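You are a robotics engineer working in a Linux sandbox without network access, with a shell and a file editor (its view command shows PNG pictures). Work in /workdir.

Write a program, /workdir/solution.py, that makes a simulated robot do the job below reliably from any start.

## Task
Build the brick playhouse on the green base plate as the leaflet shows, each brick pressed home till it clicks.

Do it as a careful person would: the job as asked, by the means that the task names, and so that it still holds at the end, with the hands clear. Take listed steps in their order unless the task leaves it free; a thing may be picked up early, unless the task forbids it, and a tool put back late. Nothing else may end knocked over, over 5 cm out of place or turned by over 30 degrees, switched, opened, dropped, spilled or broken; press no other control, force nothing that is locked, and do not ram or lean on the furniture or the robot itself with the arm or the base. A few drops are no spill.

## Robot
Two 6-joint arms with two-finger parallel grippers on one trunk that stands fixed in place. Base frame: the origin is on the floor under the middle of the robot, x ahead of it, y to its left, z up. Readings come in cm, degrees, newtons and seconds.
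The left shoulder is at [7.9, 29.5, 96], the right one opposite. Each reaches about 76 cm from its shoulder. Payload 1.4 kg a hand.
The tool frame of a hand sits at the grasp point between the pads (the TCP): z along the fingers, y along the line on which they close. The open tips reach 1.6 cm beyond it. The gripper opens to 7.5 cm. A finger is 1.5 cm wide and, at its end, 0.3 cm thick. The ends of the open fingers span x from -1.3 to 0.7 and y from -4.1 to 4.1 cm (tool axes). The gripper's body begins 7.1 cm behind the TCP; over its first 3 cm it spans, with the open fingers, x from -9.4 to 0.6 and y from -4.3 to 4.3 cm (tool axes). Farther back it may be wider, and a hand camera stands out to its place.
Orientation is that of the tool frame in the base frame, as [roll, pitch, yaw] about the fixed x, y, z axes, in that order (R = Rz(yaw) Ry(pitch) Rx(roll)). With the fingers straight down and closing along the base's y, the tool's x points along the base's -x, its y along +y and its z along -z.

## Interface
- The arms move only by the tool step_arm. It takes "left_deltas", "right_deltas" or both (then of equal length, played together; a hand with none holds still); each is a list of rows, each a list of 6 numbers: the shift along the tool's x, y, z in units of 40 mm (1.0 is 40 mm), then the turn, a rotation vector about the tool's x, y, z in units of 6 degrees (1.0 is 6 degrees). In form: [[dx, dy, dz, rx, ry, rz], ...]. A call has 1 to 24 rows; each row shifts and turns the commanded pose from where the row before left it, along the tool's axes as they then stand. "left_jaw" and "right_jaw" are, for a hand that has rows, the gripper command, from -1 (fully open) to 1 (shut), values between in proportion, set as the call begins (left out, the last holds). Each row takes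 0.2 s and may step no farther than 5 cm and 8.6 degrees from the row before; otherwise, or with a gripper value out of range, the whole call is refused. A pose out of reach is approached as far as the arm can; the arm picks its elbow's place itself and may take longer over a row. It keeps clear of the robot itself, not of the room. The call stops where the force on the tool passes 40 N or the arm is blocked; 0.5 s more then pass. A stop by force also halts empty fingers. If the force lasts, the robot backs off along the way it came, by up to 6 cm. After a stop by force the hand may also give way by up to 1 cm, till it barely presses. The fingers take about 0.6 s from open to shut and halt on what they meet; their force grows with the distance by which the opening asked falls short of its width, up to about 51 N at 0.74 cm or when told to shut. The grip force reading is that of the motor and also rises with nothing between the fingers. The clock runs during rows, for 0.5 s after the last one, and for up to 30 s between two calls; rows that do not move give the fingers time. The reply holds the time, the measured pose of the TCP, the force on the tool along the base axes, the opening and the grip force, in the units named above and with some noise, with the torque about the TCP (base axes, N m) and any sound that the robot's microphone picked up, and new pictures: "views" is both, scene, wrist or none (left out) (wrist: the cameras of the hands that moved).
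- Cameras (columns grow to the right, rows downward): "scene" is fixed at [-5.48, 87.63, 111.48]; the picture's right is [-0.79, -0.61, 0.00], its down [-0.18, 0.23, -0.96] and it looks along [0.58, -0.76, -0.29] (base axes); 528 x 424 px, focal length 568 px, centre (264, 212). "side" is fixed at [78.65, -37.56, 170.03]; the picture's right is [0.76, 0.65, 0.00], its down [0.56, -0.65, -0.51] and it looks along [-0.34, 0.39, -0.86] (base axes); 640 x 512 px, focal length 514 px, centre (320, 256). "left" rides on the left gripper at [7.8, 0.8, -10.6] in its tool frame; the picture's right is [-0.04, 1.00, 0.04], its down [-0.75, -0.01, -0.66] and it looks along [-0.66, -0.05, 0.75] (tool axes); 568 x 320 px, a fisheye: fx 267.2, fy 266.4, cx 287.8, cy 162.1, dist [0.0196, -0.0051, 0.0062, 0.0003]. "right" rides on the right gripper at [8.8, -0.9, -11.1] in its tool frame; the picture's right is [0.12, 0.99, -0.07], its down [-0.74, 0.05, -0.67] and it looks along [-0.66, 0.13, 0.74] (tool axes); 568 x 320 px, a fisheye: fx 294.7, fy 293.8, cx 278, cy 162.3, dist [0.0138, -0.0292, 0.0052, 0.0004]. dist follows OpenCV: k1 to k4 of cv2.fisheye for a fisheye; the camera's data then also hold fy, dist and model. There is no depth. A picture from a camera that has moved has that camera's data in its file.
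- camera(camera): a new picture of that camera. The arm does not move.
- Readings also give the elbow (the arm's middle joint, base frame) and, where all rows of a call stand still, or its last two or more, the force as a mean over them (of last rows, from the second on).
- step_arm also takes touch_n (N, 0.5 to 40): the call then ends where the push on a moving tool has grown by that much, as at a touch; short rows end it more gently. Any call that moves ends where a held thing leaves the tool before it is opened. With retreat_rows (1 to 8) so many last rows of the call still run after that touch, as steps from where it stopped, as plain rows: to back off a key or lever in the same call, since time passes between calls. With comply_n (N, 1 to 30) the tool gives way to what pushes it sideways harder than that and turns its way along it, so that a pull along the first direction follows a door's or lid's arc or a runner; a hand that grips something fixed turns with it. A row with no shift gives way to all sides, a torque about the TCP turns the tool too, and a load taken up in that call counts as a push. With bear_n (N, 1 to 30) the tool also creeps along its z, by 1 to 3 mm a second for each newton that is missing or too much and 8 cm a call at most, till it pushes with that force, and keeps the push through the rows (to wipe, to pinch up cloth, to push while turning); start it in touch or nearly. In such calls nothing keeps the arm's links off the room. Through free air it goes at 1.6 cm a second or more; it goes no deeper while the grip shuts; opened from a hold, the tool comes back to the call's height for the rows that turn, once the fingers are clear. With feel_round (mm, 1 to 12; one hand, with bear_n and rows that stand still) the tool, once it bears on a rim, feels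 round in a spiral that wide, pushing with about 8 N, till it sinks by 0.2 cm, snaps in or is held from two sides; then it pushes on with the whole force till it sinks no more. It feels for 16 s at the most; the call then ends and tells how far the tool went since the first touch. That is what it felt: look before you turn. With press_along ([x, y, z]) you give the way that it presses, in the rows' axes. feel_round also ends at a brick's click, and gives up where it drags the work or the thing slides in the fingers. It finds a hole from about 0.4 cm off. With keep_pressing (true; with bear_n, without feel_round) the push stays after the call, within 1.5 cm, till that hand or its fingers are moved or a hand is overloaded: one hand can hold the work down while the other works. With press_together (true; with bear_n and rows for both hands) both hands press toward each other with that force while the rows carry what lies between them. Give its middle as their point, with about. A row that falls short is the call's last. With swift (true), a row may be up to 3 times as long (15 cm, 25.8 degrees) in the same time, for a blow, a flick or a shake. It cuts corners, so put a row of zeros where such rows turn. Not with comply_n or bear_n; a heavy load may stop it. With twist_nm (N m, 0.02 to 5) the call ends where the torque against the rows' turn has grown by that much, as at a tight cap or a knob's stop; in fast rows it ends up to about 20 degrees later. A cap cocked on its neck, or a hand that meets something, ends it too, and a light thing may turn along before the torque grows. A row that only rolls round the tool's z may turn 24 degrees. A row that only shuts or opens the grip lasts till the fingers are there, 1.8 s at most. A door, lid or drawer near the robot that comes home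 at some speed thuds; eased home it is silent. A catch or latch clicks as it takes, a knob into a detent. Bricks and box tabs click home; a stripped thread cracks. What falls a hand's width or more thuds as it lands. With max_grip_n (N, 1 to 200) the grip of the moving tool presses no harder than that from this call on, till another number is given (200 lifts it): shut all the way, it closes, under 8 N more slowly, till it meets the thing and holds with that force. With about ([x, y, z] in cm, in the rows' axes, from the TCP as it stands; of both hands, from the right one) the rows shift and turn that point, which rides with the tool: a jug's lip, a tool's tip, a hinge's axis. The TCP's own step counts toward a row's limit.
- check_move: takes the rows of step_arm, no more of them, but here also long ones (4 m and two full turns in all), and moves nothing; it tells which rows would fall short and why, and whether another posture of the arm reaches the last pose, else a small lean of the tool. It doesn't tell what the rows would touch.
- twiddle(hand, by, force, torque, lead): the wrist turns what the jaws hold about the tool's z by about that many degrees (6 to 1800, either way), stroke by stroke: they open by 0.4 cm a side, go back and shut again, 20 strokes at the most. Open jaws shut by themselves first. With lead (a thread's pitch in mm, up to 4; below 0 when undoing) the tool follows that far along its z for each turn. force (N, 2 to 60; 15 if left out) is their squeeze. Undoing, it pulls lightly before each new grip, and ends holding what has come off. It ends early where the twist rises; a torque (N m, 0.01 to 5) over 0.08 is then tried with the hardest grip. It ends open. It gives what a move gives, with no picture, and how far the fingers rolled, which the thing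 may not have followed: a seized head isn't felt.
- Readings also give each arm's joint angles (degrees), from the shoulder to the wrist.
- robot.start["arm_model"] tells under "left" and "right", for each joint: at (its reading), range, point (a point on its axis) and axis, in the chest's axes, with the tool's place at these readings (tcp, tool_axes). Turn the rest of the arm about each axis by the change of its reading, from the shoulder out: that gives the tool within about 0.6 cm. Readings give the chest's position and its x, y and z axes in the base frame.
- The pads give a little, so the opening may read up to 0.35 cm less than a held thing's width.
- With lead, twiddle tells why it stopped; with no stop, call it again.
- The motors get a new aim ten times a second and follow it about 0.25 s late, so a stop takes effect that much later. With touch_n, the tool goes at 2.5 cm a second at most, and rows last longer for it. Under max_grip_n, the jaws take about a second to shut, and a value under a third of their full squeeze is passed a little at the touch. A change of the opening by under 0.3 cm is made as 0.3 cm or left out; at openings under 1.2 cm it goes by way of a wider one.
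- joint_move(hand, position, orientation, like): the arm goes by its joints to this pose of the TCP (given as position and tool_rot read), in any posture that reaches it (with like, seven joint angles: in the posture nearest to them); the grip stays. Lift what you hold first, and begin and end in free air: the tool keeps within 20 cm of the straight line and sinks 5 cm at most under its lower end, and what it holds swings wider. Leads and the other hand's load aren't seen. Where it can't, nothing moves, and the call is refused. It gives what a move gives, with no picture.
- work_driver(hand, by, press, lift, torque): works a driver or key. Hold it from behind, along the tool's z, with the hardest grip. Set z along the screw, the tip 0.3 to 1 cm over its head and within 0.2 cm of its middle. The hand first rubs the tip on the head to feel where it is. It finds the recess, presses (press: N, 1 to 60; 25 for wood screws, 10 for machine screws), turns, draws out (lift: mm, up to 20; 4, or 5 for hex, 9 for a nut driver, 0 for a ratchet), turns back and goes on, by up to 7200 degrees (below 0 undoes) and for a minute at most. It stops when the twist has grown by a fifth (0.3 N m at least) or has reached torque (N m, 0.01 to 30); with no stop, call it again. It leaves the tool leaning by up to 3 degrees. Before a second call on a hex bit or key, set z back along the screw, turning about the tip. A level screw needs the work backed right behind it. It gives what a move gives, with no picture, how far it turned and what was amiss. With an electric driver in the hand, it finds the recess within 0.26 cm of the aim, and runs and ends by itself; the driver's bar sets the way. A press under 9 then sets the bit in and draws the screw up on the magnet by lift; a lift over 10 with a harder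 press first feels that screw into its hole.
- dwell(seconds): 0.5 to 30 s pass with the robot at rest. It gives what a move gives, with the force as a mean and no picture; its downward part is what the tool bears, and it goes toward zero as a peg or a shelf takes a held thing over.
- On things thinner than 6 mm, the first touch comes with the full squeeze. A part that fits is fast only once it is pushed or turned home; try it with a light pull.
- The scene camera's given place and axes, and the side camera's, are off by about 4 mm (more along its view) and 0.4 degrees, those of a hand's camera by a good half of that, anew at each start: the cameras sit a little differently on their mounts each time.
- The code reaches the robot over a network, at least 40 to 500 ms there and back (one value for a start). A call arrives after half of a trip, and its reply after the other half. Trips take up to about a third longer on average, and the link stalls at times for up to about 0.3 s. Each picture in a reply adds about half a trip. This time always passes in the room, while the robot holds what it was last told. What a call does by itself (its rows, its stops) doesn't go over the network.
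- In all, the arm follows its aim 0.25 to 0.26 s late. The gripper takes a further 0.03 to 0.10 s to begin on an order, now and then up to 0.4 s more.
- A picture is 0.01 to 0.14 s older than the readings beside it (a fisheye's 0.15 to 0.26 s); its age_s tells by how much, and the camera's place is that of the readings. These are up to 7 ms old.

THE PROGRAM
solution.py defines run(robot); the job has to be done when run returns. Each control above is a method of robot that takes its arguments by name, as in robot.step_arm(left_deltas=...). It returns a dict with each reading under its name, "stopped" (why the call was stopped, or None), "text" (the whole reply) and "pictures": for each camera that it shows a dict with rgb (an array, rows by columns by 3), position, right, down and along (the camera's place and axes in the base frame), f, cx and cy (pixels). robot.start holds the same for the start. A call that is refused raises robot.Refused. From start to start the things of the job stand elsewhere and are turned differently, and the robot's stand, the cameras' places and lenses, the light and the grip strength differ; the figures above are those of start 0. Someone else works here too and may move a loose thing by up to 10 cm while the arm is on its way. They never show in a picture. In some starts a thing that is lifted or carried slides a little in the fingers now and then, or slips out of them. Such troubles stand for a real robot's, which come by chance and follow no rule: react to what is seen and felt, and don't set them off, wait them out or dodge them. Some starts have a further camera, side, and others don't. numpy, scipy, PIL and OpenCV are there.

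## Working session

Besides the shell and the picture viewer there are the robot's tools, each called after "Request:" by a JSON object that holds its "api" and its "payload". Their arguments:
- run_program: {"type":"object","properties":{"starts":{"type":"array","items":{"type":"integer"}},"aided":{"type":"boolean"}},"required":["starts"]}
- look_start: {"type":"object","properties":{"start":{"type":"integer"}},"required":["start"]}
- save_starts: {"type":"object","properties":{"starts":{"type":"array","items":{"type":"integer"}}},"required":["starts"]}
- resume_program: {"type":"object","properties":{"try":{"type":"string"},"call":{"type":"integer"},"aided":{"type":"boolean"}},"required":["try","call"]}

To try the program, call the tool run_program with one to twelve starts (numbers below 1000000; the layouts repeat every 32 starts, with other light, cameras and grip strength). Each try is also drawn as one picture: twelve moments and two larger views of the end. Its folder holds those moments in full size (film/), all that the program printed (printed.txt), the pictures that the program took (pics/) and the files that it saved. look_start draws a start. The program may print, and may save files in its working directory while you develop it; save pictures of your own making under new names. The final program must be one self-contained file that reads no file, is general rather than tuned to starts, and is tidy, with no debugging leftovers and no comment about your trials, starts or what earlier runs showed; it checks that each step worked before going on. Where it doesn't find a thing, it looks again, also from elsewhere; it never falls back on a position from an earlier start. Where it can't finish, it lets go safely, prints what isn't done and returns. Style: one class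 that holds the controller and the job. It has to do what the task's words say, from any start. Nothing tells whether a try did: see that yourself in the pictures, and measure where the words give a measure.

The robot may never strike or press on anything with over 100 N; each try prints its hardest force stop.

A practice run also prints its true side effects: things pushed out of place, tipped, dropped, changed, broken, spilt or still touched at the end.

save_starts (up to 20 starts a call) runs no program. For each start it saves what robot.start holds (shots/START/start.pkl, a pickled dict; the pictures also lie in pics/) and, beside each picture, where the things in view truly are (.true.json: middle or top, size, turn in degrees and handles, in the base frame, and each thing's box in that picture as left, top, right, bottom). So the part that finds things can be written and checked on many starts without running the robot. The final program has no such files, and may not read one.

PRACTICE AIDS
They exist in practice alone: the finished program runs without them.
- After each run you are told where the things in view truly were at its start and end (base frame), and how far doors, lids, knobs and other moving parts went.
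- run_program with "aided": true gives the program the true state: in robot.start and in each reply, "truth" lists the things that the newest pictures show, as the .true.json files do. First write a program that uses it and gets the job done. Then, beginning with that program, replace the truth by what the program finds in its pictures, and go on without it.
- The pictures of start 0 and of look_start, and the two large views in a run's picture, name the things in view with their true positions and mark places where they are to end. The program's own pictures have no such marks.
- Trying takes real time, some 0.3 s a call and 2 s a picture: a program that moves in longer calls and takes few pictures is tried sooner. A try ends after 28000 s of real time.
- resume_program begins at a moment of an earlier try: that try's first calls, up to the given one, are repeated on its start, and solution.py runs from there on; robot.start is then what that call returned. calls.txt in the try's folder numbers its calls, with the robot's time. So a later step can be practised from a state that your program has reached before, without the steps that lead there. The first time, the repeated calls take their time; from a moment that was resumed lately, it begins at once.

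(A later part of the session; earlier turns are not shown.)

View /workdir/v/a.png

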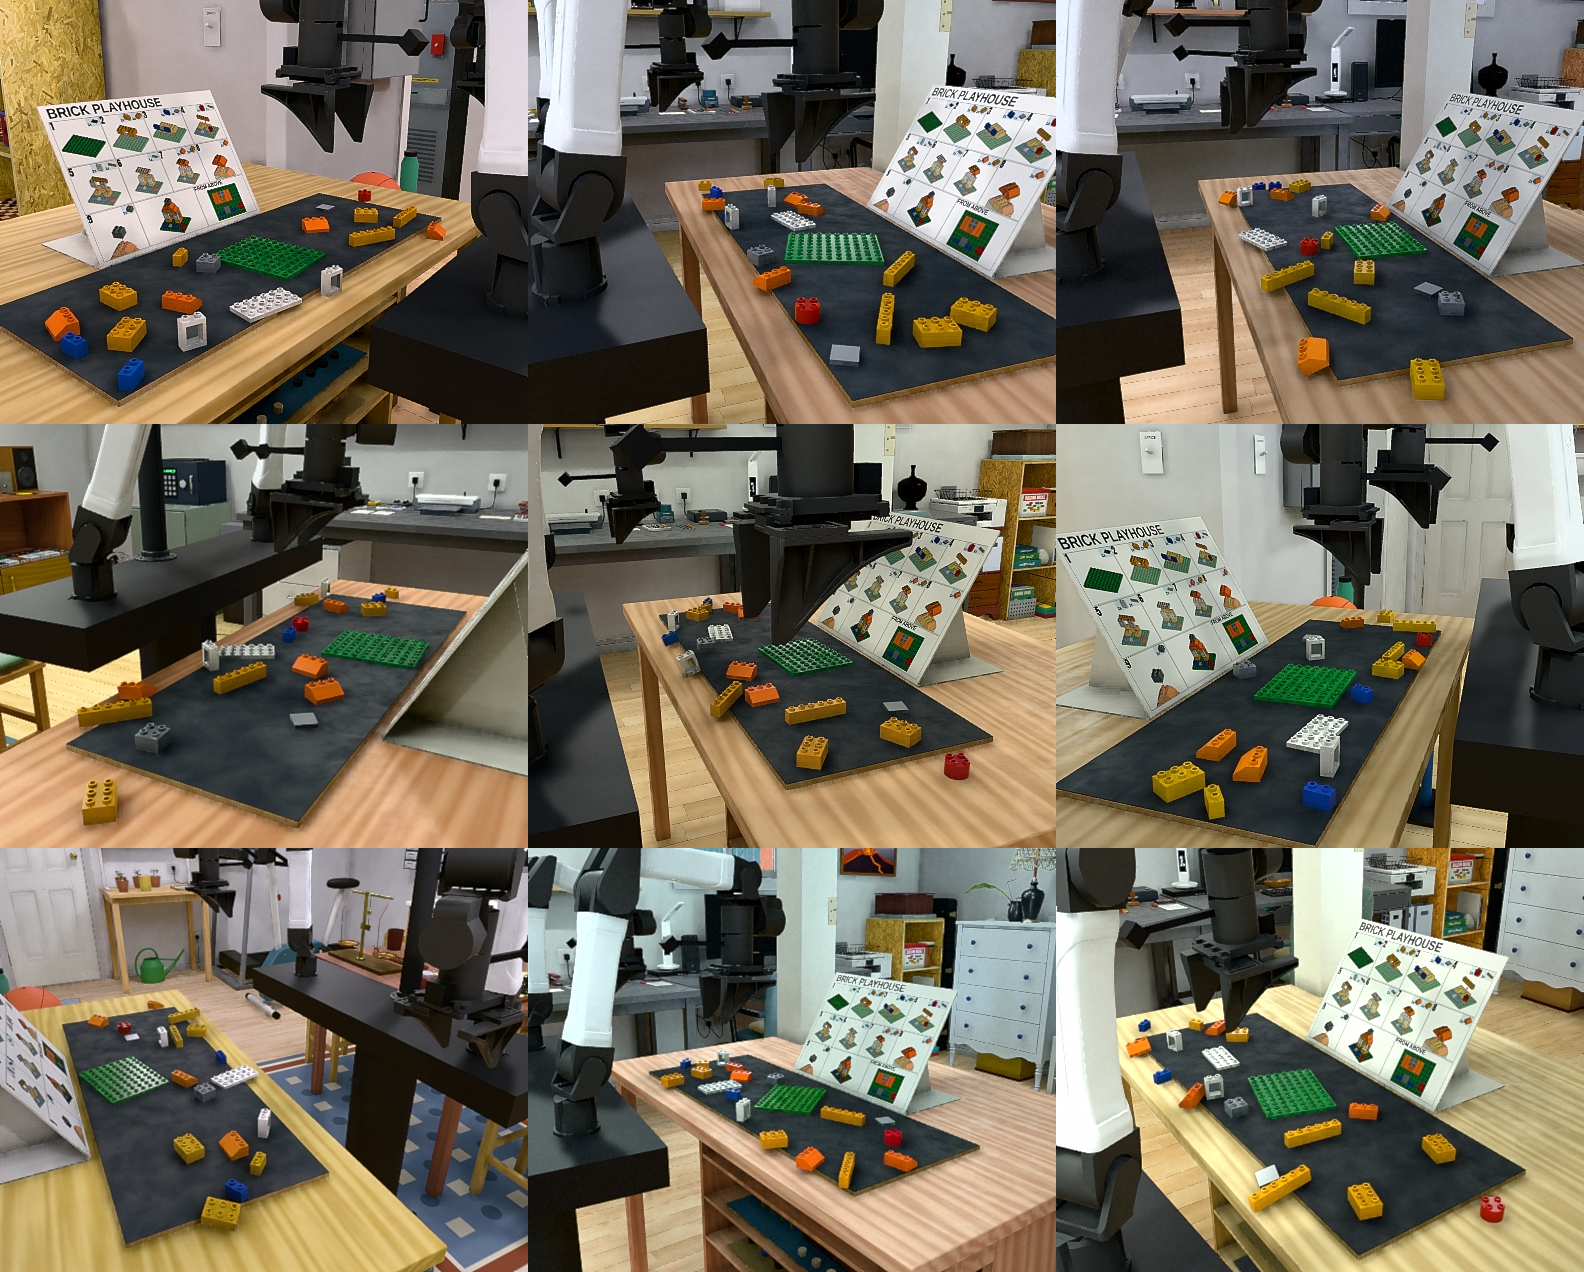

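View /workdir/v/b.png

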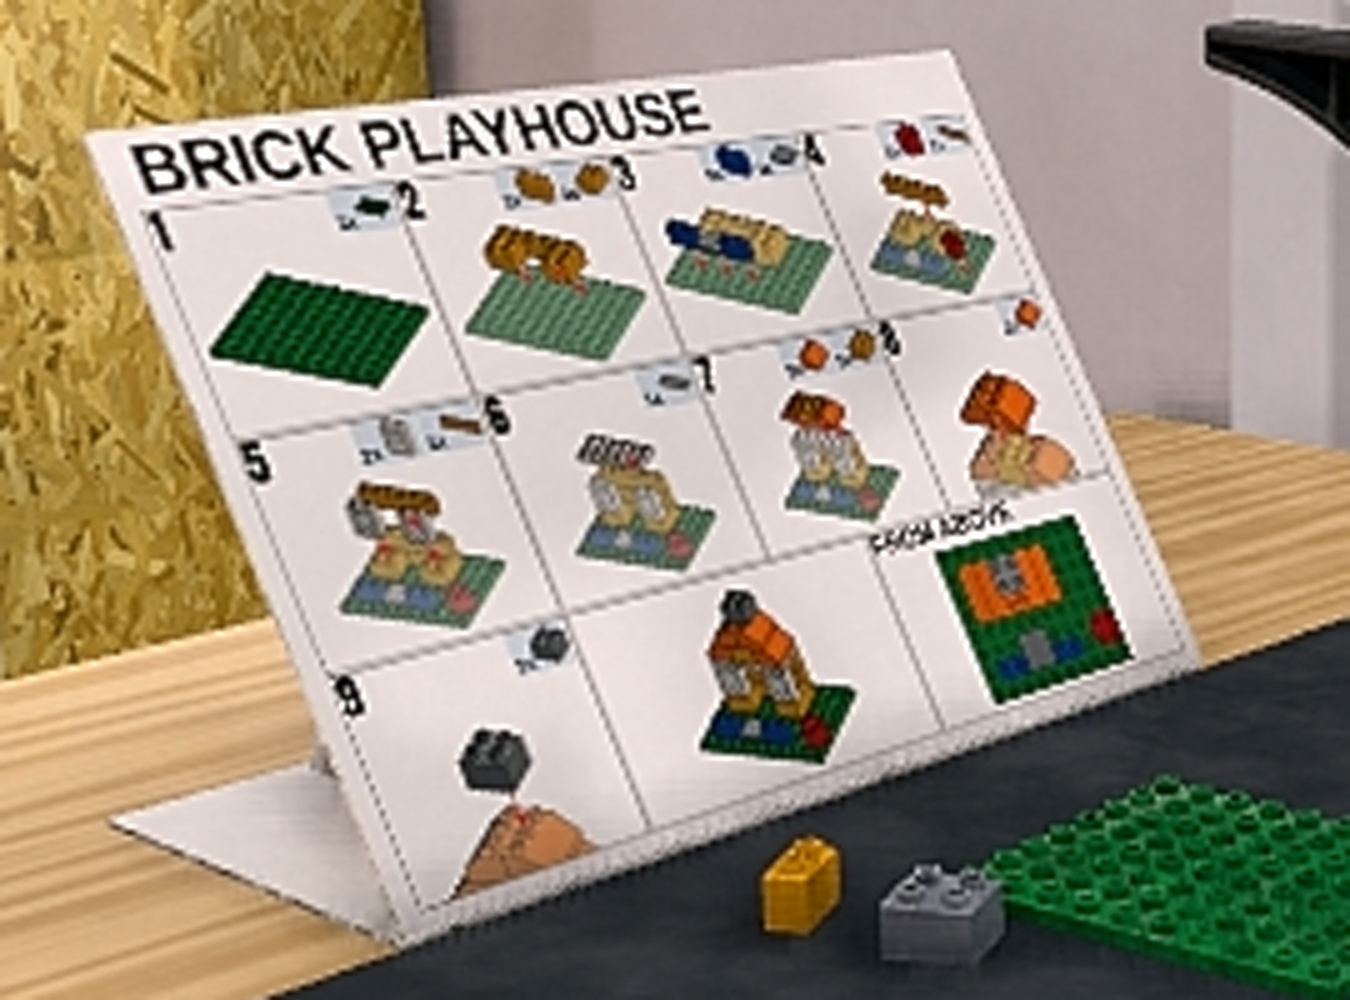

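```bash
cd /workdir && python3 - <<'E'
import json,glob,collections,pickle,numpy as np
for s in list(range(32)):
    allt={}
    for f in glob.glob(f'/workdir/shots/{s}/pics/*.true.json'):
        for t in json.load(open(f))['things']:
            allt[(t['name'],tuple(t['centre']))]=t
    st=pickle.load(open(f'shots/{s}/start.pkl','rb'))
    P=np.array([t['centre'] for t in allt.values()])
    d=[min(np.hypot(p[0]-6,p[1]-30),np.hypot(p[0]-6,p[1]+30)) for p in P]
    print(s,'x',P[:,0].min(),P[:,0].max(),'y',P[:,1].min(),P[:,1].max(),'reach %.0f %.0f'%(min(d),max(d)),list(st['pictures']),st['left_position'],st['right_position'])
    for t in allt.values():
        if t['tilt']: print('     ',t['name'],t['centre'],t['size'],t['yaw'],t['tilt'],t['foot_top_z'])
E
python3 -c "
import cv2, numpy as np
ims=[cv2.imread(f'shots/{i}/pics/000_side.png') for i in [1,2,3,17,19,21]]
cv2.imwrite('v/a.png',np.vstack([np.hstack(ims[r*3:r*3+3]) for r in range(2)]))
ims=[cv2.imread(f'shots/{i}/pics/000_{c}.png') for i in [0,1,2,3,17,19] for c in ['left','right']]
cv2.imwrite('v/b.png',np.vstack([np.hstack(ims[r*3:r*3+3]) for r in range(4)]))
"
```

```text
0 x 33.0 61.5 y -32.8 53.2 reach 30 56 ['scene', 'right', 'left', 'side'] [31.94, 22.72, 99.56] [28.61, -42.32, 96.3]
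1 x 33.1 55.4 y -38.6 45.5 reach 27 50 ['scene', 'right', 'left', 'side'] [28.92, 42.68, 96.82] [32.91, -21.77, 97.02]
      yellow two-by-three brick [55.4, 39.3, 76.3] [4.8, 3.2, 2.3] 101.0 12 [74.5, 78.0]
2 x 31.3 56.9 y -48.5 40.0 reach 27 56 ['scene', 'right', 'left', 'side'] [32.37, 8.48, 96.66] [30.09, -14.31, 101.15]
      orange two-by-three sloped brick [31.3, -40.0, 75.7] [3.2, 4.8, 2.3] -21.0 30 [73.9, 77.5]
3 x 18.1 44.7 y -59.6 37.7 reach 13 47 ['scene', 'right', 'left', 'side'] [26.66, 5.74, 95.53] [34.99, -18.22, 95.46]
      yellow two-by-three brick [21.0, 21.5, 74.7] [4.8, 3.2, 2.3] 163.0 12 [73.0, 76.4]
      orange two-by-three sloped brick [18.1, -35.9, 74.6] [3.2, 4.8, 2.3] 86.0 11 [73.0, 76.2]
4 x 32.3 58.8 y -32.9 61.6 reach 27 55 ['scene', 'right', 'left', 'side'] [25.14, 47.46, 96.55] [27.01, -44.92, 102.22]
      blue one-by-two brick [32.5, 33.5, 75.8] [3.2, 1.6, 2.3] 5.0 18 [74.2, 77.4]
      white one-by-two window frame [32.3, 14.1, 76.7] [3.2, 1.6, 4.3] 5.0 17 [74.2, 79.2]
5 x 26.6 50.1 y -47.4 42.9 reach 21 45 ['scene', 'right', 'left', 'side'] [30.57, 12.97, 95.74] [25.19, -10.5, 101.51]
6 x 40.9 65.6 y -53.0 33.5 reach 36 62 ['scene', 'right', 'left', 'side'] [29.34, 41.86, 97.05] [22.3, -50.3, 102.48]
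      yellow two-by-three brick [64.6, 33.5, 76.5] [4.8, 3.2, 2.3] -40.0 14 [74.7, 78.3]
      orange two-by-three sloped brick [44.6, -53.0, 76.3] [3.2, 4.8, 2.3] -171.0 12 [74.7, 78.0]
7 x 36.6 66.5 y -48.7 29.5 reach 34 61 ['scene', 'right', 'left', 'side'] [28.73, 42.22, 97.29] [32.34, -22.81, 100.94]
8 x 34.3 59.3 y -41.0 53.8 reach 30 56 ['scene', 'right', 'left', 'side'] [25.04, 47.16, 101.68] [30.16, -14.22, 101.84]
      grey two-by-two building tile [35.0, -15.7, 75.4] [3.2, 3.2, 0.6] -110.0 17 [74.5, 76.3]
      yellow one-by-six brick [34.3, -19.9, 76.4] [9.6, 1.6, 2.3] 179.0 8 [74.5, 78.3]
9 x 29.2 54.0 y -43.5 43.6 reach 25 53 ['scene', 'right', 'left', 'side'] [33.45, 21.0, 95.84] [26.72, -5.47, 98.94]
10 x 31.7 53.8 y -48.0 40.6 reach 26 53 ['scene', 'right', 'left', 'side'] [31.52, 10.98, 95.75] [30.81, -12.68, 95.69]
11 x 32.5 66.0 y -36.4 55.7 reach 29 61 ['scene', 'right', 'left', 'side'] [26.15, 46.57, 95.51] [35.93, -16.41, 95.46]
      yellow two-by-three brick [38.2, 50.2, 74.7] [4.8, 3.2, 2.3] -19.0 15 [73.0, 76.5]
      orange two-by-three sloped brick [45.0, -36.4, 74.7] [3.2, 4.8, 2.3] -152.0 13 [73.0, 76.4]
12 x 29.8 54.0 y -37.1 46.3 reach 24 48 ['scene', 'right', 'left', 'side'] [28.41, 43.52, 98.6] [30.07, -14.61, 96.16]
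      orange two-by-three sloped brick [30.2, -28.6, 75.3] [3.2, 4.8, 2.3] -80.0 12 [73.6, 77.0]
13 x 26.6 58.7 y -49.9 33.7 reach 26 53 ['scene', 'right', 'left', 'side'] [31.54, 34.8, 96.86] [28.54, -39.19, 97.09]
      orange two-by-three sloped brick [26.6, -46.0, 76.4] [3.2, 4.8, 2.3] -159.0 15 [74.6, 78.2]
14 x 25.9 54.5 y -42.2 49.6 reach 21 51 ['scene', 'right', 'left', 'side'] [27.53, 44.81, 96.04] [29.85, -14.93, 100.8]
      grey two-by-two building tile [44.1, -42.2, 74.5] [3.2, 3.2, 0.6] -125.0 13 [73.7, 75.3]
15 x 31.5 58.2 y -46.6 33.2 reach 26 58 ['scene', 'right', 'left', 'side'] [30.49, 38.44, 95.87] [34.63, -32.84, 96.03]
      yellow two-by-three brick [52.9, 33.2, 75.3] [4.8, 3.2, 2.3] 148.0 12 [73.6, 76.9]
      orange two-by-three sloped brick [31.7, -26.3, 75.5] [3.2, 4.8, 2.3] -84.0 19 [73.6, 77.4]
16 x 27.2 56.3 y -46.2 45.0 reach 21 53 ['scene', 'right', 'left', 'side'] [26.28, 7.31, 101.87] [30.33, -13.99, 100.62]
      orange two-by-three sloped brick [47.6, -46.2, 76.3] [3.2, 4.8, 2.3] -118.0 13 [74.6, 78.0]
17 x 39.2 71.8 y -46.9 44.8 reach 34 66 ['scene', 'right', 'left', 'side'] [30.08, 14.24, 102.52] [25.84, -47.07, 103.11]
      red round brick [47.3, -22.4, 76.2] [3.2, 3.2, 2.3] 131.0 19 [74.4, 78.1]
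      white one-by-two window frame [39.2, 23.0, 75.4] [3.2, 1.6, 4.3] -73.0 90 [74.6, 76.2]
      yellow two-by-three brick [49.3, -31.2, 76.6] [4.8, 3.2, 2.3] -126.0 17 [74.6, 78.5]
18 x 34.3 58.4 y -26.1 66.7 reach 29 55 ['scene', 'right', 'left', 'side'] [31.45, 23.74, 102.64] [26.04, -7.87, 100.3]
      yellow two-by-three brick [35.1, 45.3, 74.8] [4.8, 3.2, 2.3] 75.0 18 [73.2, 76.4]
      yellow one-by-six brick [36.3, -25.1, 75.0] [9.6, 1.6, 2.3] -86.0 14 [73.2, 76.9]
19 x 26.6 55.3 y -24.2 49.0 reach 21 56 ['scene', 'right', 'left', 'side'] [25.24, 47.47, 95.96] [31.61, -10.43, 96.01]
      yellow one-by-six brick [32.7, -23.4, 74.3] [9.6, 1.6, 2.3] 120.0 90 [73.5, 75.1]
      white one-by-two window frame [26.6, 32.0, 74.3] [3.2, 1.6, 4.3] -108.0 90 [73.5, 75.1]
      yellow two-by-three brick [32.0, -13.9, 75.1] [4.8, 3.2, 2.3] -53.0 18 [73.5, 76.7]
20 x 27.0 53.0 y -31.6 51.6 reach 27 52 ['scene', 'right', 'left', 'side'] [22.95, 50.02, 98.9] [32.09, -8.79, 96.77]
      yellow one-by-two brick [30.5, 51.6, 76.0] [3.2, 1.6, 2.3] 97.0 20 [74.3, 77.6]
21 x 26.9 53.4 y -34.1 47.6 reach 23 51 ['scene', 'right', 'left', 'side'] [29.52, 15.51, 96.96] [30.45, -13.64, 96.69]
      blue one-by-two brick [40.7, 47.0, 75.2] [3.2, 1.6, 2.3] 19.0 90 [74.4, 76.0]
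      yellow two-by-three brick [26.9, -20.3, 76.2] [4.8, 3.2, 2.3] 29.0 12 [74.4, 77.9]
22 x 35.6 63.7 y -39.3 41.8 reach 30 58 ['scene', 'right', 'left', 'side'] [29.85, 15.06, 100.85] [25.79, -47.0, 100.53]
      yellow two-by-three brick [35.6, -29.7, 74.9] [4.8, 3.2, 2.3] -104.0 20 [73.3, 76.5]
23 x 36.9 64.9 y -59.4 38.1 reach 31 60 ['scene', 'right', 'left', 'side'] [29.18, 41.54, 95.96] [33.66, -20.62, 95.9]
      yellow two-by-three brick [36.9, 28.6, 75.1] [4.8, 3.2, 2.3] -10.0 12 [73.4, 76.9]
      blue one-by-two brick [50.7, 32.8, 75.1] [3.2, 1.6, 2.3] 87.0 22 [73.4, 76.8]
      white three-by-six building plate [40.4, -10.8, 74.7] [9.6, 4.8, 1.1] 7.0 8 [73.4, 75.9]
24 x 23.1 46.6 y -31.6 50.2 reach 17 44 ['scene', 'right', 'left', 'side'] [33.77, 20.39, 96.1] [31.07, -11.98, 96.12]
      yellow two-by-three brick [46.6, 47.8, 75.4] [4.8, 3.2, 2.3] -116.0 12 [73.7, 77.2]
      yellow two-by-three brick [23.2, -29.2, 75.3] [4.8, 3.2, 2.3] 81.0 19 [73.7, 77.0]
      orange two-by-three sloped brick [23.4, -12.5, 75.4] [3.2, 4.8, 2.3] 108.0 13 [73.7, 77.1]
25 x 21.2 46.2 y -45.9 45.5 reach 21 49 ['scene', 'right', 'left', 'side'] [34.72, 18.81, 96.29] [26.5, -6.42, 96.32]
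      yellow two-by-three brick [25.6, -45.9, 75.5] [4.8, 3.2, 2.3] 27.0 19 [73.9, 77.1]
26 x 18.4 46.3 y -34.6 49.4 reach 12 46 ['scene', 'right', 'left', 'side'] [30.97, 12.36, 96.15] [30.38, -13.27, 98.32]
      orange two-by-three sloped brick [18.4, -31.0, 75.4] [3.2, 4.8, 2.3] 139.0 11 [73.7, 77.1]
27 x 30.4 55.7 y -29.9 54.8 reach 26 53 ['scene', 'right', 'left', 'side'] [32.34, 22.48, 101.09] [28.31, -42.97, 96.49]
      blue one-by-two brick [30.6, 22.7, 75.9] [3.2, 1.6, 2.3] 176.0 20 [74.2, 77.5]
28 x 38.1 66.9 y -44.9 48.0 reach 32 66 ['scene', 'right', 'left', 'side'] [26.27, 45.71, 98.96] [25.92, -46.71, 96.74]
      yellow one-by-six brick [46.5, -44.9, 75.9] [9.6, 1.6, 2.3] -113.0 7 [74.2, 77.7]
29 x 37.8 66.2 y -42.7 46.1 reach 32 61 ['scene', 'right', 'left', 'side'] [28.02, 43.58, 96.63] [32.69, -22.08, 96.76]
      white one-by-two window frame [37.8, 29.1, 76.8] [3.2, 1.6, 4.3] -27.0 17 [74.3, 79.4]
30 x 40.0 63.6 y -33.9 57.7 reach 34 60 ['scene', 'right', 'left', 'side'] [30.6, 54.57, 95.95] [32.09, -9.17, 95.8]
      grey two-by-two building tile [41.8, -32.7, 74.2] [3.2, 3.2, 0.6] -85.0 17 [73.3, 75.0]
      orange two-by-three sloped brick [50.5, -33.9, 75.1] [3.2, 4.8, 2.3] 152.0 13 [73.3, 76.8]
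31 x 27.3 53.6 y -35.5 42.3 reach 23 51 ['scene', 'right', 'left', 'side'] [30.85, 12.1, 96.28] [34.01, -19.97, 96.31]
      yellow two-by-three brick [53.6, 42.3, 75.5] [4.8, 3.2, 2.3] 85.0 13 [73.8, 77.2]
      yellow one-by-six brick [27.3, -16.8, 75.6] [9.6, 1.6, 2.3] -146.0 8 [73.8, 77.4]
      white three-by-six building plate [29.0, 3.7, 74.9] [9.6, 4.8, 1.1] 84.0 12 [73.8, 75.9]
```

View /workdir/v/a.png

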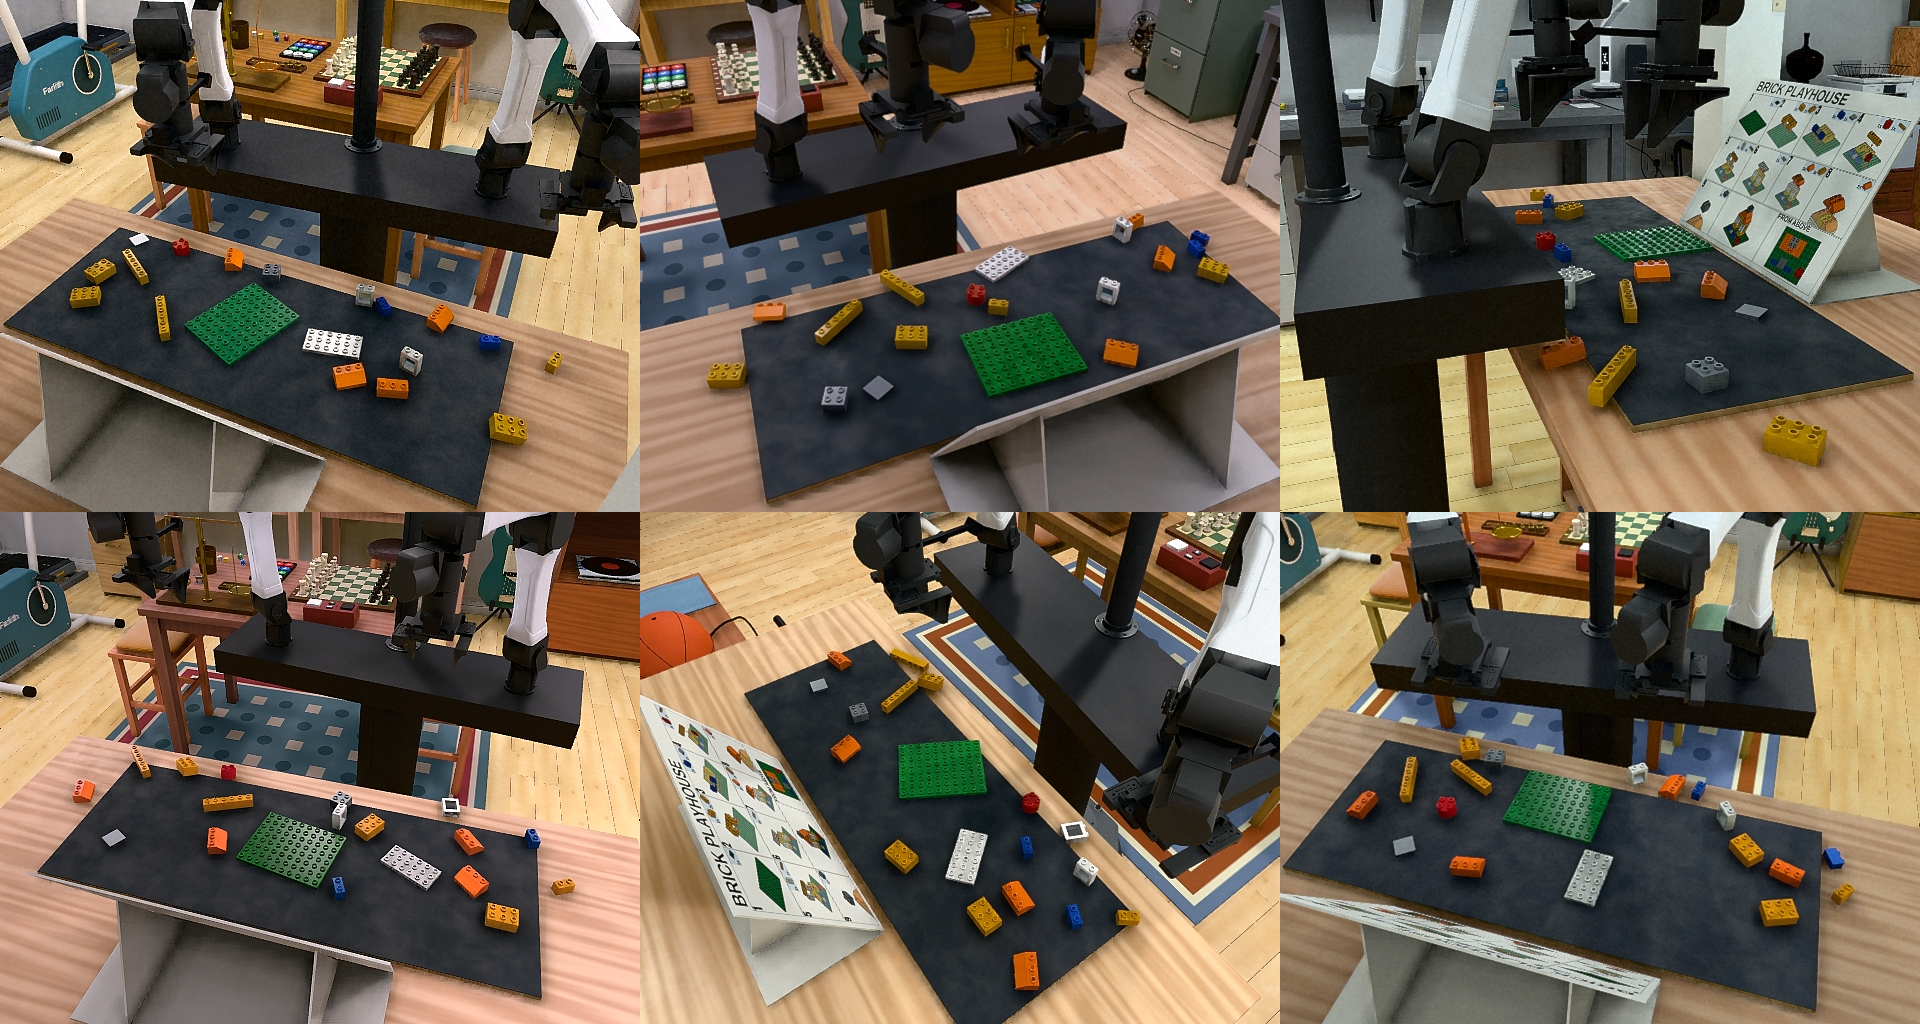

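View /workdir/v/b.png

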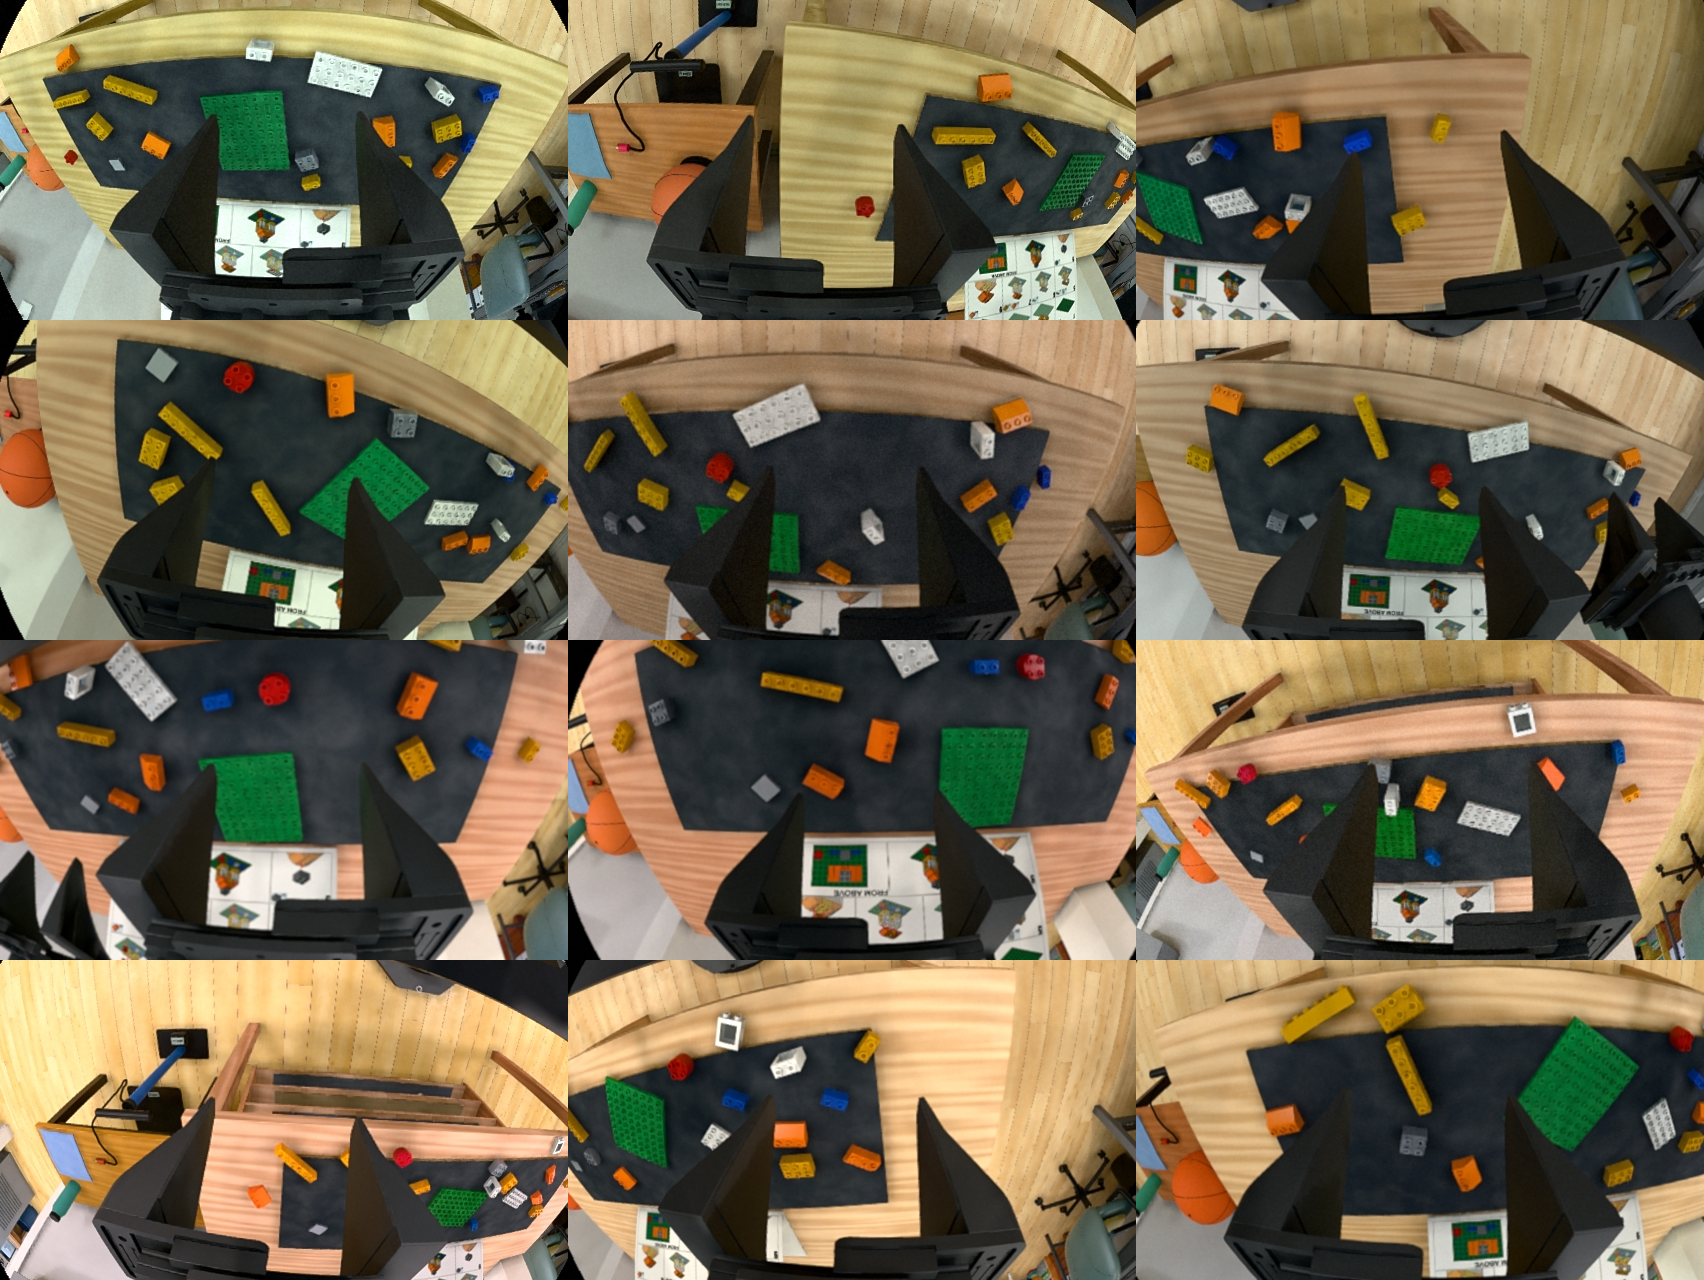

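```bash
cd /workdir && python3 - <<'E'
import pickle,numpy as np
s=pickle.load(open('shots/0/start.pkl','rb'))
c=s['pictures']['scene']
def ray(u,v): return c['along']+c['right']*(u-c['cx'])/c['f']+c['down']*(v-c['cy'])/c['f']
def onz(u,v,z):
    r=ray(u,v); return c['position']+r*(z-c['position'][2])/r[2]
a=onz(101,269,74.3);b=onz(259,213,74.6);print(a,b,np.linalg.norm(a-b))
n=(a-b)/np.linalg.norm(a-b)
for p,q in(((38,106),a),((210,90),b)):
    r=ray(*p);print(c['position']+r*((q-c['position'])@n)/(r@n))
E
cat > solution.py <<'E'
import numpy as np, os, sys, time
from scipy.spatial.transform import Rotation as Rot
def run(robot):
    print(os.getcwd(), os.listdir('.'), os.path.exists('/workdir/shots'), os.cpu_count(), [a for a in dir(robot) if not a.startswith('_')])
    st=robot.start
    cmd={h:(np.array(st[h+'_position']),Rot.from_euler('xyz',st[h+'_tool_rot'],degrees=True)) for h in('left','right')}
    def go(h,p,R,**k):
        p0,R0=cmd[h]; p=np.array(p,float)
        rv=(R0.inv()*R).as_rotvec()
        n=int(max(1,np.ceil(np.linalg.norm(p-p0)/3),np.ceil(np.degrees(np.linalg.norm(rv))/7)))
        rows=[];Rc=R0
        for i in range(n):
            rows.append(list(Rc.inv().apply((p-p0)/n)/4)+list(np.degrees(rv/n)/6))
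            Rc=Rc*Rot.from_rotvec(rv/n)
        rows+=[[0]*6]*2
        r=robot.step_arm(**{h+'_deltas':[[float(x) for x in q] for q in rows]},**k)
        cmd[h]=(p,R)
        print(p,R.as_euler('xyz',degrees=True).round(1),r[h+'_position'],r[h+'_tool_rot'],r[h+'_wrist_force'],r['stopped'])
        return r
    D=Rot.from_euler('xyz',[180,0,180],degrees=True)
    P=lambda a:Rot.from_euler('y',-a,degrees=True)*D
    r=go('left',[50,28,100],P(35),views='both')
    print(r['text']); print(list(r.keys()))
    for z,x in((102,72),(95,68),(88,64)):
        for y in (31,22,13,4):
            go('left',[x,y,z],P(35),views='wrist')
    r=go('left',[40,22,100],D)
    print(robot.check_move(left_deltas=[[-12,0,0,0,0,0]]))
    r=robot.camera(camera='left'); print(r['text'],list(r.keys()))
E
```

```text
[70.6683412  33.87116637 74.3       ] [68.82114168 -7.11478546 74.6       ] 41.028653323363365
[ 84.99025204  33.41786016 100.55413516]
[ 83.00568834  -7.56367406 100.61187141]
```

```bash
cd /workdir && sed -i 's/for z,x in((102,72),(95,68),(88,64)):/for z,x in((98,77.5),(90,73.5),(83,69.5)):/; s/for y in (31,22,13,4):/for y in (29,19,9,-1):/' solution.py
```

```text
(no output)
```

Request:
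{"api": "run_program", "payload": {"starts": [0], "aided": true}}

```text
start 0: the program ran to its end; ended at 29 s after 16 calls; force stops 0; side effects: none; picture: runs/003_start0/film.png
truly, at the start (base frame, cm): green base plate middle [50.9, 14.0, 75.4], turned 3.0 degrees; yellow two-by-three brick middle [57.6, 41.1, 76.1], turned 176.0 degrees; yellow two-by-three brick middle [47.8, 47.5, 76.1], turned -63.0 degrees; yellow one-by-two brick middle [61.5, 24.8, 76.1], turned 116.0 degrees; grey two-by-two building tile middle [58.7, -17.5, 75.2], turned 94.0 degrees; blue one-by-two brick middle [50.7, 53.2, 76.1], turned -179.0 degrees; blue one-by-two brick middle [40.3, 53.0, 76.1], turned -67.0 degrees; yellow one-by-six brick middle [40.9, -20.6, 76.1], turned 94.0 degrees; red round brick middle [56.9, -32.8, 75.2], turned 162.0 degrees; yellow one-by-six brick middle [40.5, -4.9, 76.1], turned 65.0 degrees; white one-by-two window frame middle [40.5, 43.2, 77.0], turned -112.0 degrees; white one-by-two window frame middle [35.8, 17.5, 76.1], turned 80.0 degrees; white three-by-six building plate middle [39.8, 28.9, 75.4], turned -103.0 degrees; yellow two-by-three brick middle [47.7, -16.0, 76.1], turned 30.0 degrees; orange two-by-three sloped brick middle [52.7, -4.1, 76.1], turned 142.0 degrees; orange two-by-three sloped brick middle [33.0, -17.9, 75.2], turned -165.0 degrees
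truly, at the end (base frame, cm): green base plate middle [50.9, 14.0, 75.4], turned 3.0 degrees; yellow two-by-three brick middle [57.6, 41.1, 76.1], turned 176.0 degrees; yellow two-by-three brick middle [47.8, 47.5, 76.1], turned -63.0 degrees; yellow one-by-two brick middle [61.5, 24.8, 76.1], turned 116.0 degrees; grey two-by-two building tile middle [58.7, -17.5, 75.2], turned 94.0 degrees; blue one-by-two brick middle [50.7, 53.2, 76.1], turned -179.0 degrees; blue one-by-two brick middle [40.3, 53.0, 76.1], turned -67.0 degrees; yellow one-by-six brick middle [40.9, -20.6, 76.1], turned 94.0 degrees; red round brick middle [56.9, -32.8, 75.2], turned 162.0 degrees; yellow one-by-six brick middle [40.5, -4.9, 76.1], turned 65.0 degrees; white one-by-two window frame middle [40.5, 43.2, 77.0], turned -112.0 degrees; white one-by-two window frame middle [35.8, 17.5, 76.1], turned 80.0 degrees; white three-by-six building plate middle [39.8, 28.9, 75.4], turned -103.0 degrees; yellow two-by-three brick middle [47.7, -16.0, 76.1], turned 30.0 degrees; orange two-by-three sloped brick middle [52.7, -4.1, 76.1], turned 142.0 degrees; orange two-by-three sloped brick middle [33.0, -17.9, 75.2], turned -165.0 degrees
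egrees; no clear posture reaches the last pose from here)', 'truth': [{'name': 'green base plate', 'centre': [50.9, 14.0, 75.4], 'size': [16.0, 12.8, 1.1], 'yaw': 3.0, 'tilt': 0, 'foot_top_z': [74.9, 75.9]}, {'name': 'yellow two-by-three brick', 'centre': [57.6, 41.1, 76.1], 'size': [4.8, 3.2, 2.3], 'yaw': 176.0, 'tilt': 0, 'foot_top_z': [74.9, 77.2]}, {'name': 'yellow two-by-three brick', 'centre': [47.8, 47.5, 76.1], 'size': [4.8, 3.2, 2.3], 'yaw': -63.0, 'tilt': 0, 'foot_top_z': [74.9, 77.2]}, {'name': 'yellow one-by-two brick', 'centre': [61.5, 24.8, 76.1], 'size': [3.2, 1.6, 2.3], 'yaw': 116.0, 'tilt': 0, 'foot_top_z': [74.9, 77.2]}, {'name': 'grey two-by-two building tile', 'centre': [58.7, -17.5, 75.2], 'size': [3.2, 3.2, 0.6], 'yaw': 94.0, 'tilt': 0, 'foot_top_z': [74.9, 75.5]}, {'name': 'blue one-by-two brick', 'centre': [50.7, 53.2, 76.1], 'size': [3.2, 1.6, 2.3], 'yaw': -179.0, 'tilt': 0, 'foot_top_z': [74.9, 77.2]}, {'name': 'blue one-by-two brick', 'centre': [40.3, 53.0, 76.1], 'size': [3.2, 1.6, 2.3], 'yaw': -67.0, 'tilt': 0, 'foot_top_z': [74.9, 77.2]}, {'name': 'yellow one-by-six brick', 'centre': [40.9, -20.6, 76.1], 'size': [9.6, 1.6, 2.3], 'yaw': 94.0, 'tilt': 0, 'foot_top_z': [74.9, 77.2]}, {'name': 'red round brick', 'centre': [56.9, -32.8, 75.2], 'size': [3.2, 3.2, 2.3], 'yaw': 162.0, 'tilt': 0, 'foot_top_z': [74.0, 76.3]}, {'name': 'yellow one-by-six brick', 'centre': [40.5, -4.9, 76.1], 'size': [9.6, 1.6, 2.3], 'yaw': 65.0, 'tilt': 0, 'foot_top_z': [74.9, 77.2]}, {'name': 'white one-by-two window frame', 'centre': [40.5, 43.2, 77.0], 'size': [3.2, 1.6, 4.3], 'yaw': -112.0, 'tilt': 0, 'foot_top_z': [74.9, 79.1]}, {'name': 'white one-by-two window frame', 'centre': [35.8, 17.5, 76.1], 'size': [3.2, 1.6, 4.3], 'yaw': 80.0, 'tilt': 0, 'foot_top_z': [74.0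, 78.2]}, {'name': 'white three-by-six building plate', 'centre': [39.8, 28.9, 75.4], 'size': [9.6, 4.8, 1.1], 'yaw': -103.0, 'tilt': 0, 'foot_top_z': [74.9, 75.9]}, {'name': 'yellow two-by-three brick', 'centre': [47.7, -16.0, 76.1], 'size': [4.8, 3.2, 2.3], 'yaw': 30.0, 'tilt': 0, 'foot_top_z': [74.9, 77.2]}, {'name': 'orange two-by-three sloped brick', 'centre': [52.7, -4.1, 76.1], 'size': [3.2, 4.8, 2.3], 'yaw': 142.0, 'tilt': 0, 'foot_top_z': [74.9, 77.2]}, {'name': 'orange two-by-three sloped brick', 'centre': [33.0, -17.9, 75.2], 'size': [3.2, 4.8, 2.3], 'yaw': -165.0, 'tilt': 0, 'foot_top_z': [74.0, 76.3]}], 'pictures': {}}
taken ['stopped', 'text', 'taken', 'truth', 'pictures']
```

```bash
cd /workdir && ls -R runs | head -70; cut -c1-600 runs/003_start0/printed.txt; cut -c1-200 runs/003_start0/calls.txt
```

```text
runs:
003_start0

runs/003_start0:
calls.txt
film
film.png
pics
printed.txt
solution.py

runs/003_start0/film:
00_0s.png
01_2s.png
02_2s.png
03_10s.png
04_10s.png
05_16s.png
06_16s.png
07_21s.png
08_21s.png
09_29s.png
10_29s.png
11_29s.png

runs/003_start0/pics:
000_left.json
000_left.png
000_right.json
000_right.png
000_scene.json
000_scene.png
000_side.json
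000_side.png
001_left.json
001_left.png
001_scene.json
001_scene.png
002_left.json
002_left.png
003_left.json
003_left.png
004_left.json
004_left.png
005_left.json
005_left.png
006_left.json
006_left.png
008_left.json
008_left.png
009_left.json
009_left.png
010_left.json
010_left.png
012_left.json
012_left.png
013_left.json
013_left.png
015_left.json
015_left.png
016_left.json
016_left.png
020_left.json
020_left.png
/workdir/runs/003_start0 ['.link', 'solution.py', 'printed.txt', 'pics'] True 2 ['Refused', 'start']
[ 50.  28. 100.] [180.  35. 180.] [49.95, 27.92, 100.08] [180.0, 35.0, 179.8] [-0.3, -0.2, -0.6] None
time: 2.4
left_position: [49.95, 27.92, 100.08]
left_tool_rot: [180.0, 35.0, 179.8]
left_wrist_force: [-0.3, -0.2, -0.6]
left_mean force: [0.36, -0.55, 0.92]
left_moment: [0.02, 0.04, 0.03]
left_finger_gap: 7.5
left_gripper_force: 0.1
left_joint angles: [3.1, 14.5, 0.0, 87.5, 43.0, 91.7, 2.4]
left_elbow: [14.6, 29.5, 121.6]
right_position: [28.61, -42.32, 96.3]
right_tool_rot: [-179.4, -0.1, 180.0]
right_wrist_force: [-0.6, 0.3, 0.2]
right_mean force: [-0.22, -0.07, 0.0]
right_moment: [-0.01, -0.04, -0.01]
right_finger_gap: 7.5
right_gripper_force: 0.0
right_joint angles: [-24.2, 5.4, 0.0, 102.8, 71.6, 90.6, -24.2]
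right_elbow: [10.11, -31.8, 122.3]
left joints allow a turn about the tool's z of: [120.0, -120.0]
chest position: [-0.01, 0.01, 96.0]
chest axes: [[1.0, 0.0, 0.0], [0.0, 1.0, 0.0], [0.0, 0.0, 1.0]]
['stopped', 'text', 'time', 'left_position', 'left_tool_rot', 'left_wrist_force', 'left_mean force', 'left_moment', 'left_finger_gap', 'left_gripper_force', 'left_joint angles', 'left_elbow', 'right_position', 'right_tool_rot', 'right_wrist_force', 'right_mean force', 'right_moment', 'right_finger_gap', 'right_gripper_force', 'right_joint angles', 'right_elbow', "left joints allow a turn about the tool's z of", 'chest position', 'chest axes', 'truth', 'pictures']
[77.5 29.  98. ] [180.  35. 180.] [63.03, 28.88, 98.74] [179.9, 34.5, -179.7] [-5.5, 0.3, -2.3] None
[77.5 19.  98. ] [180.  35. 180.] [63.0, 24.3, 99.17] [-179.9, 35.4, 179.8] [-1.7, 0.1, 0.8] None
[77.5  9.  98. ] [180.  35. 180.] [62.83, 21.79, 99.02] [-179.8, 35.6, 179.8] [-1.4, -1.0, 0.2] None
[77.5 -1.  98. ] [180.  35. 180.] [63.04, 20.88, 99.32] [-179.6, 36.7, 179.9] [-2.7, 0.1, 1.2] None
[73.5 29.  90. ] [180.  35. 180.] [58.64, 51.08, 90.88] [179.9, 35.5, -179.9] [-2.8, -1.1, -0.4] None
[73.5 19.  90. ] [180.  35. 180.] [58.67, 41.0, 90.4] [-179.7, 35.0, 179.8] [-3.8, -1.8, -1.6] None
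[73.5  9.  90. ] [180.  35. 180.] [58.63, 31.0, 90.34] [-179.8, 34.9, 179.8] [2.1, -0.6, 0.1] None
[73.5 -1.  90. ] [180.  35. 180.] [58.69, 20.99, 90.89] [-179.7, 35.5, 179.8] [-7.6, 2.4, -0.7] None
[69.5 29.  83. ] [180.  35. 180.] [54.74, 51.12, 83.89] [179.9, 35.4, -179.9] [-1.9, -1.7, 2.5] None
[69.5 19.  83. ] [180.  35. 180.] [54.69, 41.0, 83.44] [-179.7, 34.9, 179.9] [1.5, -0.2, -0.6] None
[69.5  9.  83. ] [180.  35. 180.] [54.58, 31.05, 83.32] [-179.8, 34.8, 179.8] [2.4, 0.7, -1.3] None
[69.5 -1.  83. ] [180.  35. 180.] [54.73, 21.08, 83.79] [-179.7, 35.6, 179.8] [-1.3, -0.2, 0.0] None
[ 40.  22. 100.] [180.   0. 180.] [25.14, 43.97, 100.51] [180.0, 0.4, 179.9] [0.4, -0.6, -0.6] None
{'stopped': None, 'text': 'left hand would fall short: row 1 (row 1: joint 4 at its end (1 is at the shoulder); short by 34.9 cm and 0.0 degrees; no clear posture reaches the last pose from here)', 'left hand would fall short': 'row 1 (row 1: joint 4 at its end (1 is at the shoulder); short by 34.9 cm and 0.0 degrees; no clear posture reaches the last pose from here)', 'truth': [{'name': 'green base plate', 'centre': [50.9, 14.0, 75.4], 'size': [16.0, 12.8, 1.1], 'yaw': 3.0, 'tilt': 0, 'foot_top_z': [74.9, 75.9]}, {'name': 'yellow two-by-three brick', 'centre': [57.6, 41.1, 76.1], 'size': [4.8
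taken ['stopped', 'text', 'taken', 'truth', 'pictures']
1 2.4 s step_arm
2 4.1 s step_arm
3 5.2 s step_arm
4 6.2 s step_arm
5 7.0 s step_arm
6 10.3 s step_arm
7 12.2 s step_arm
8 14.0 s step_arm
9 15.9 s step_arm
10 19.1 s step_arm
11 21.0 s step_arm
12 22.8 s step_arm
13 24.7 s step_arm
14 28.5 s step_arm
15 28.6 s check_move
16 28.7 s camera
```

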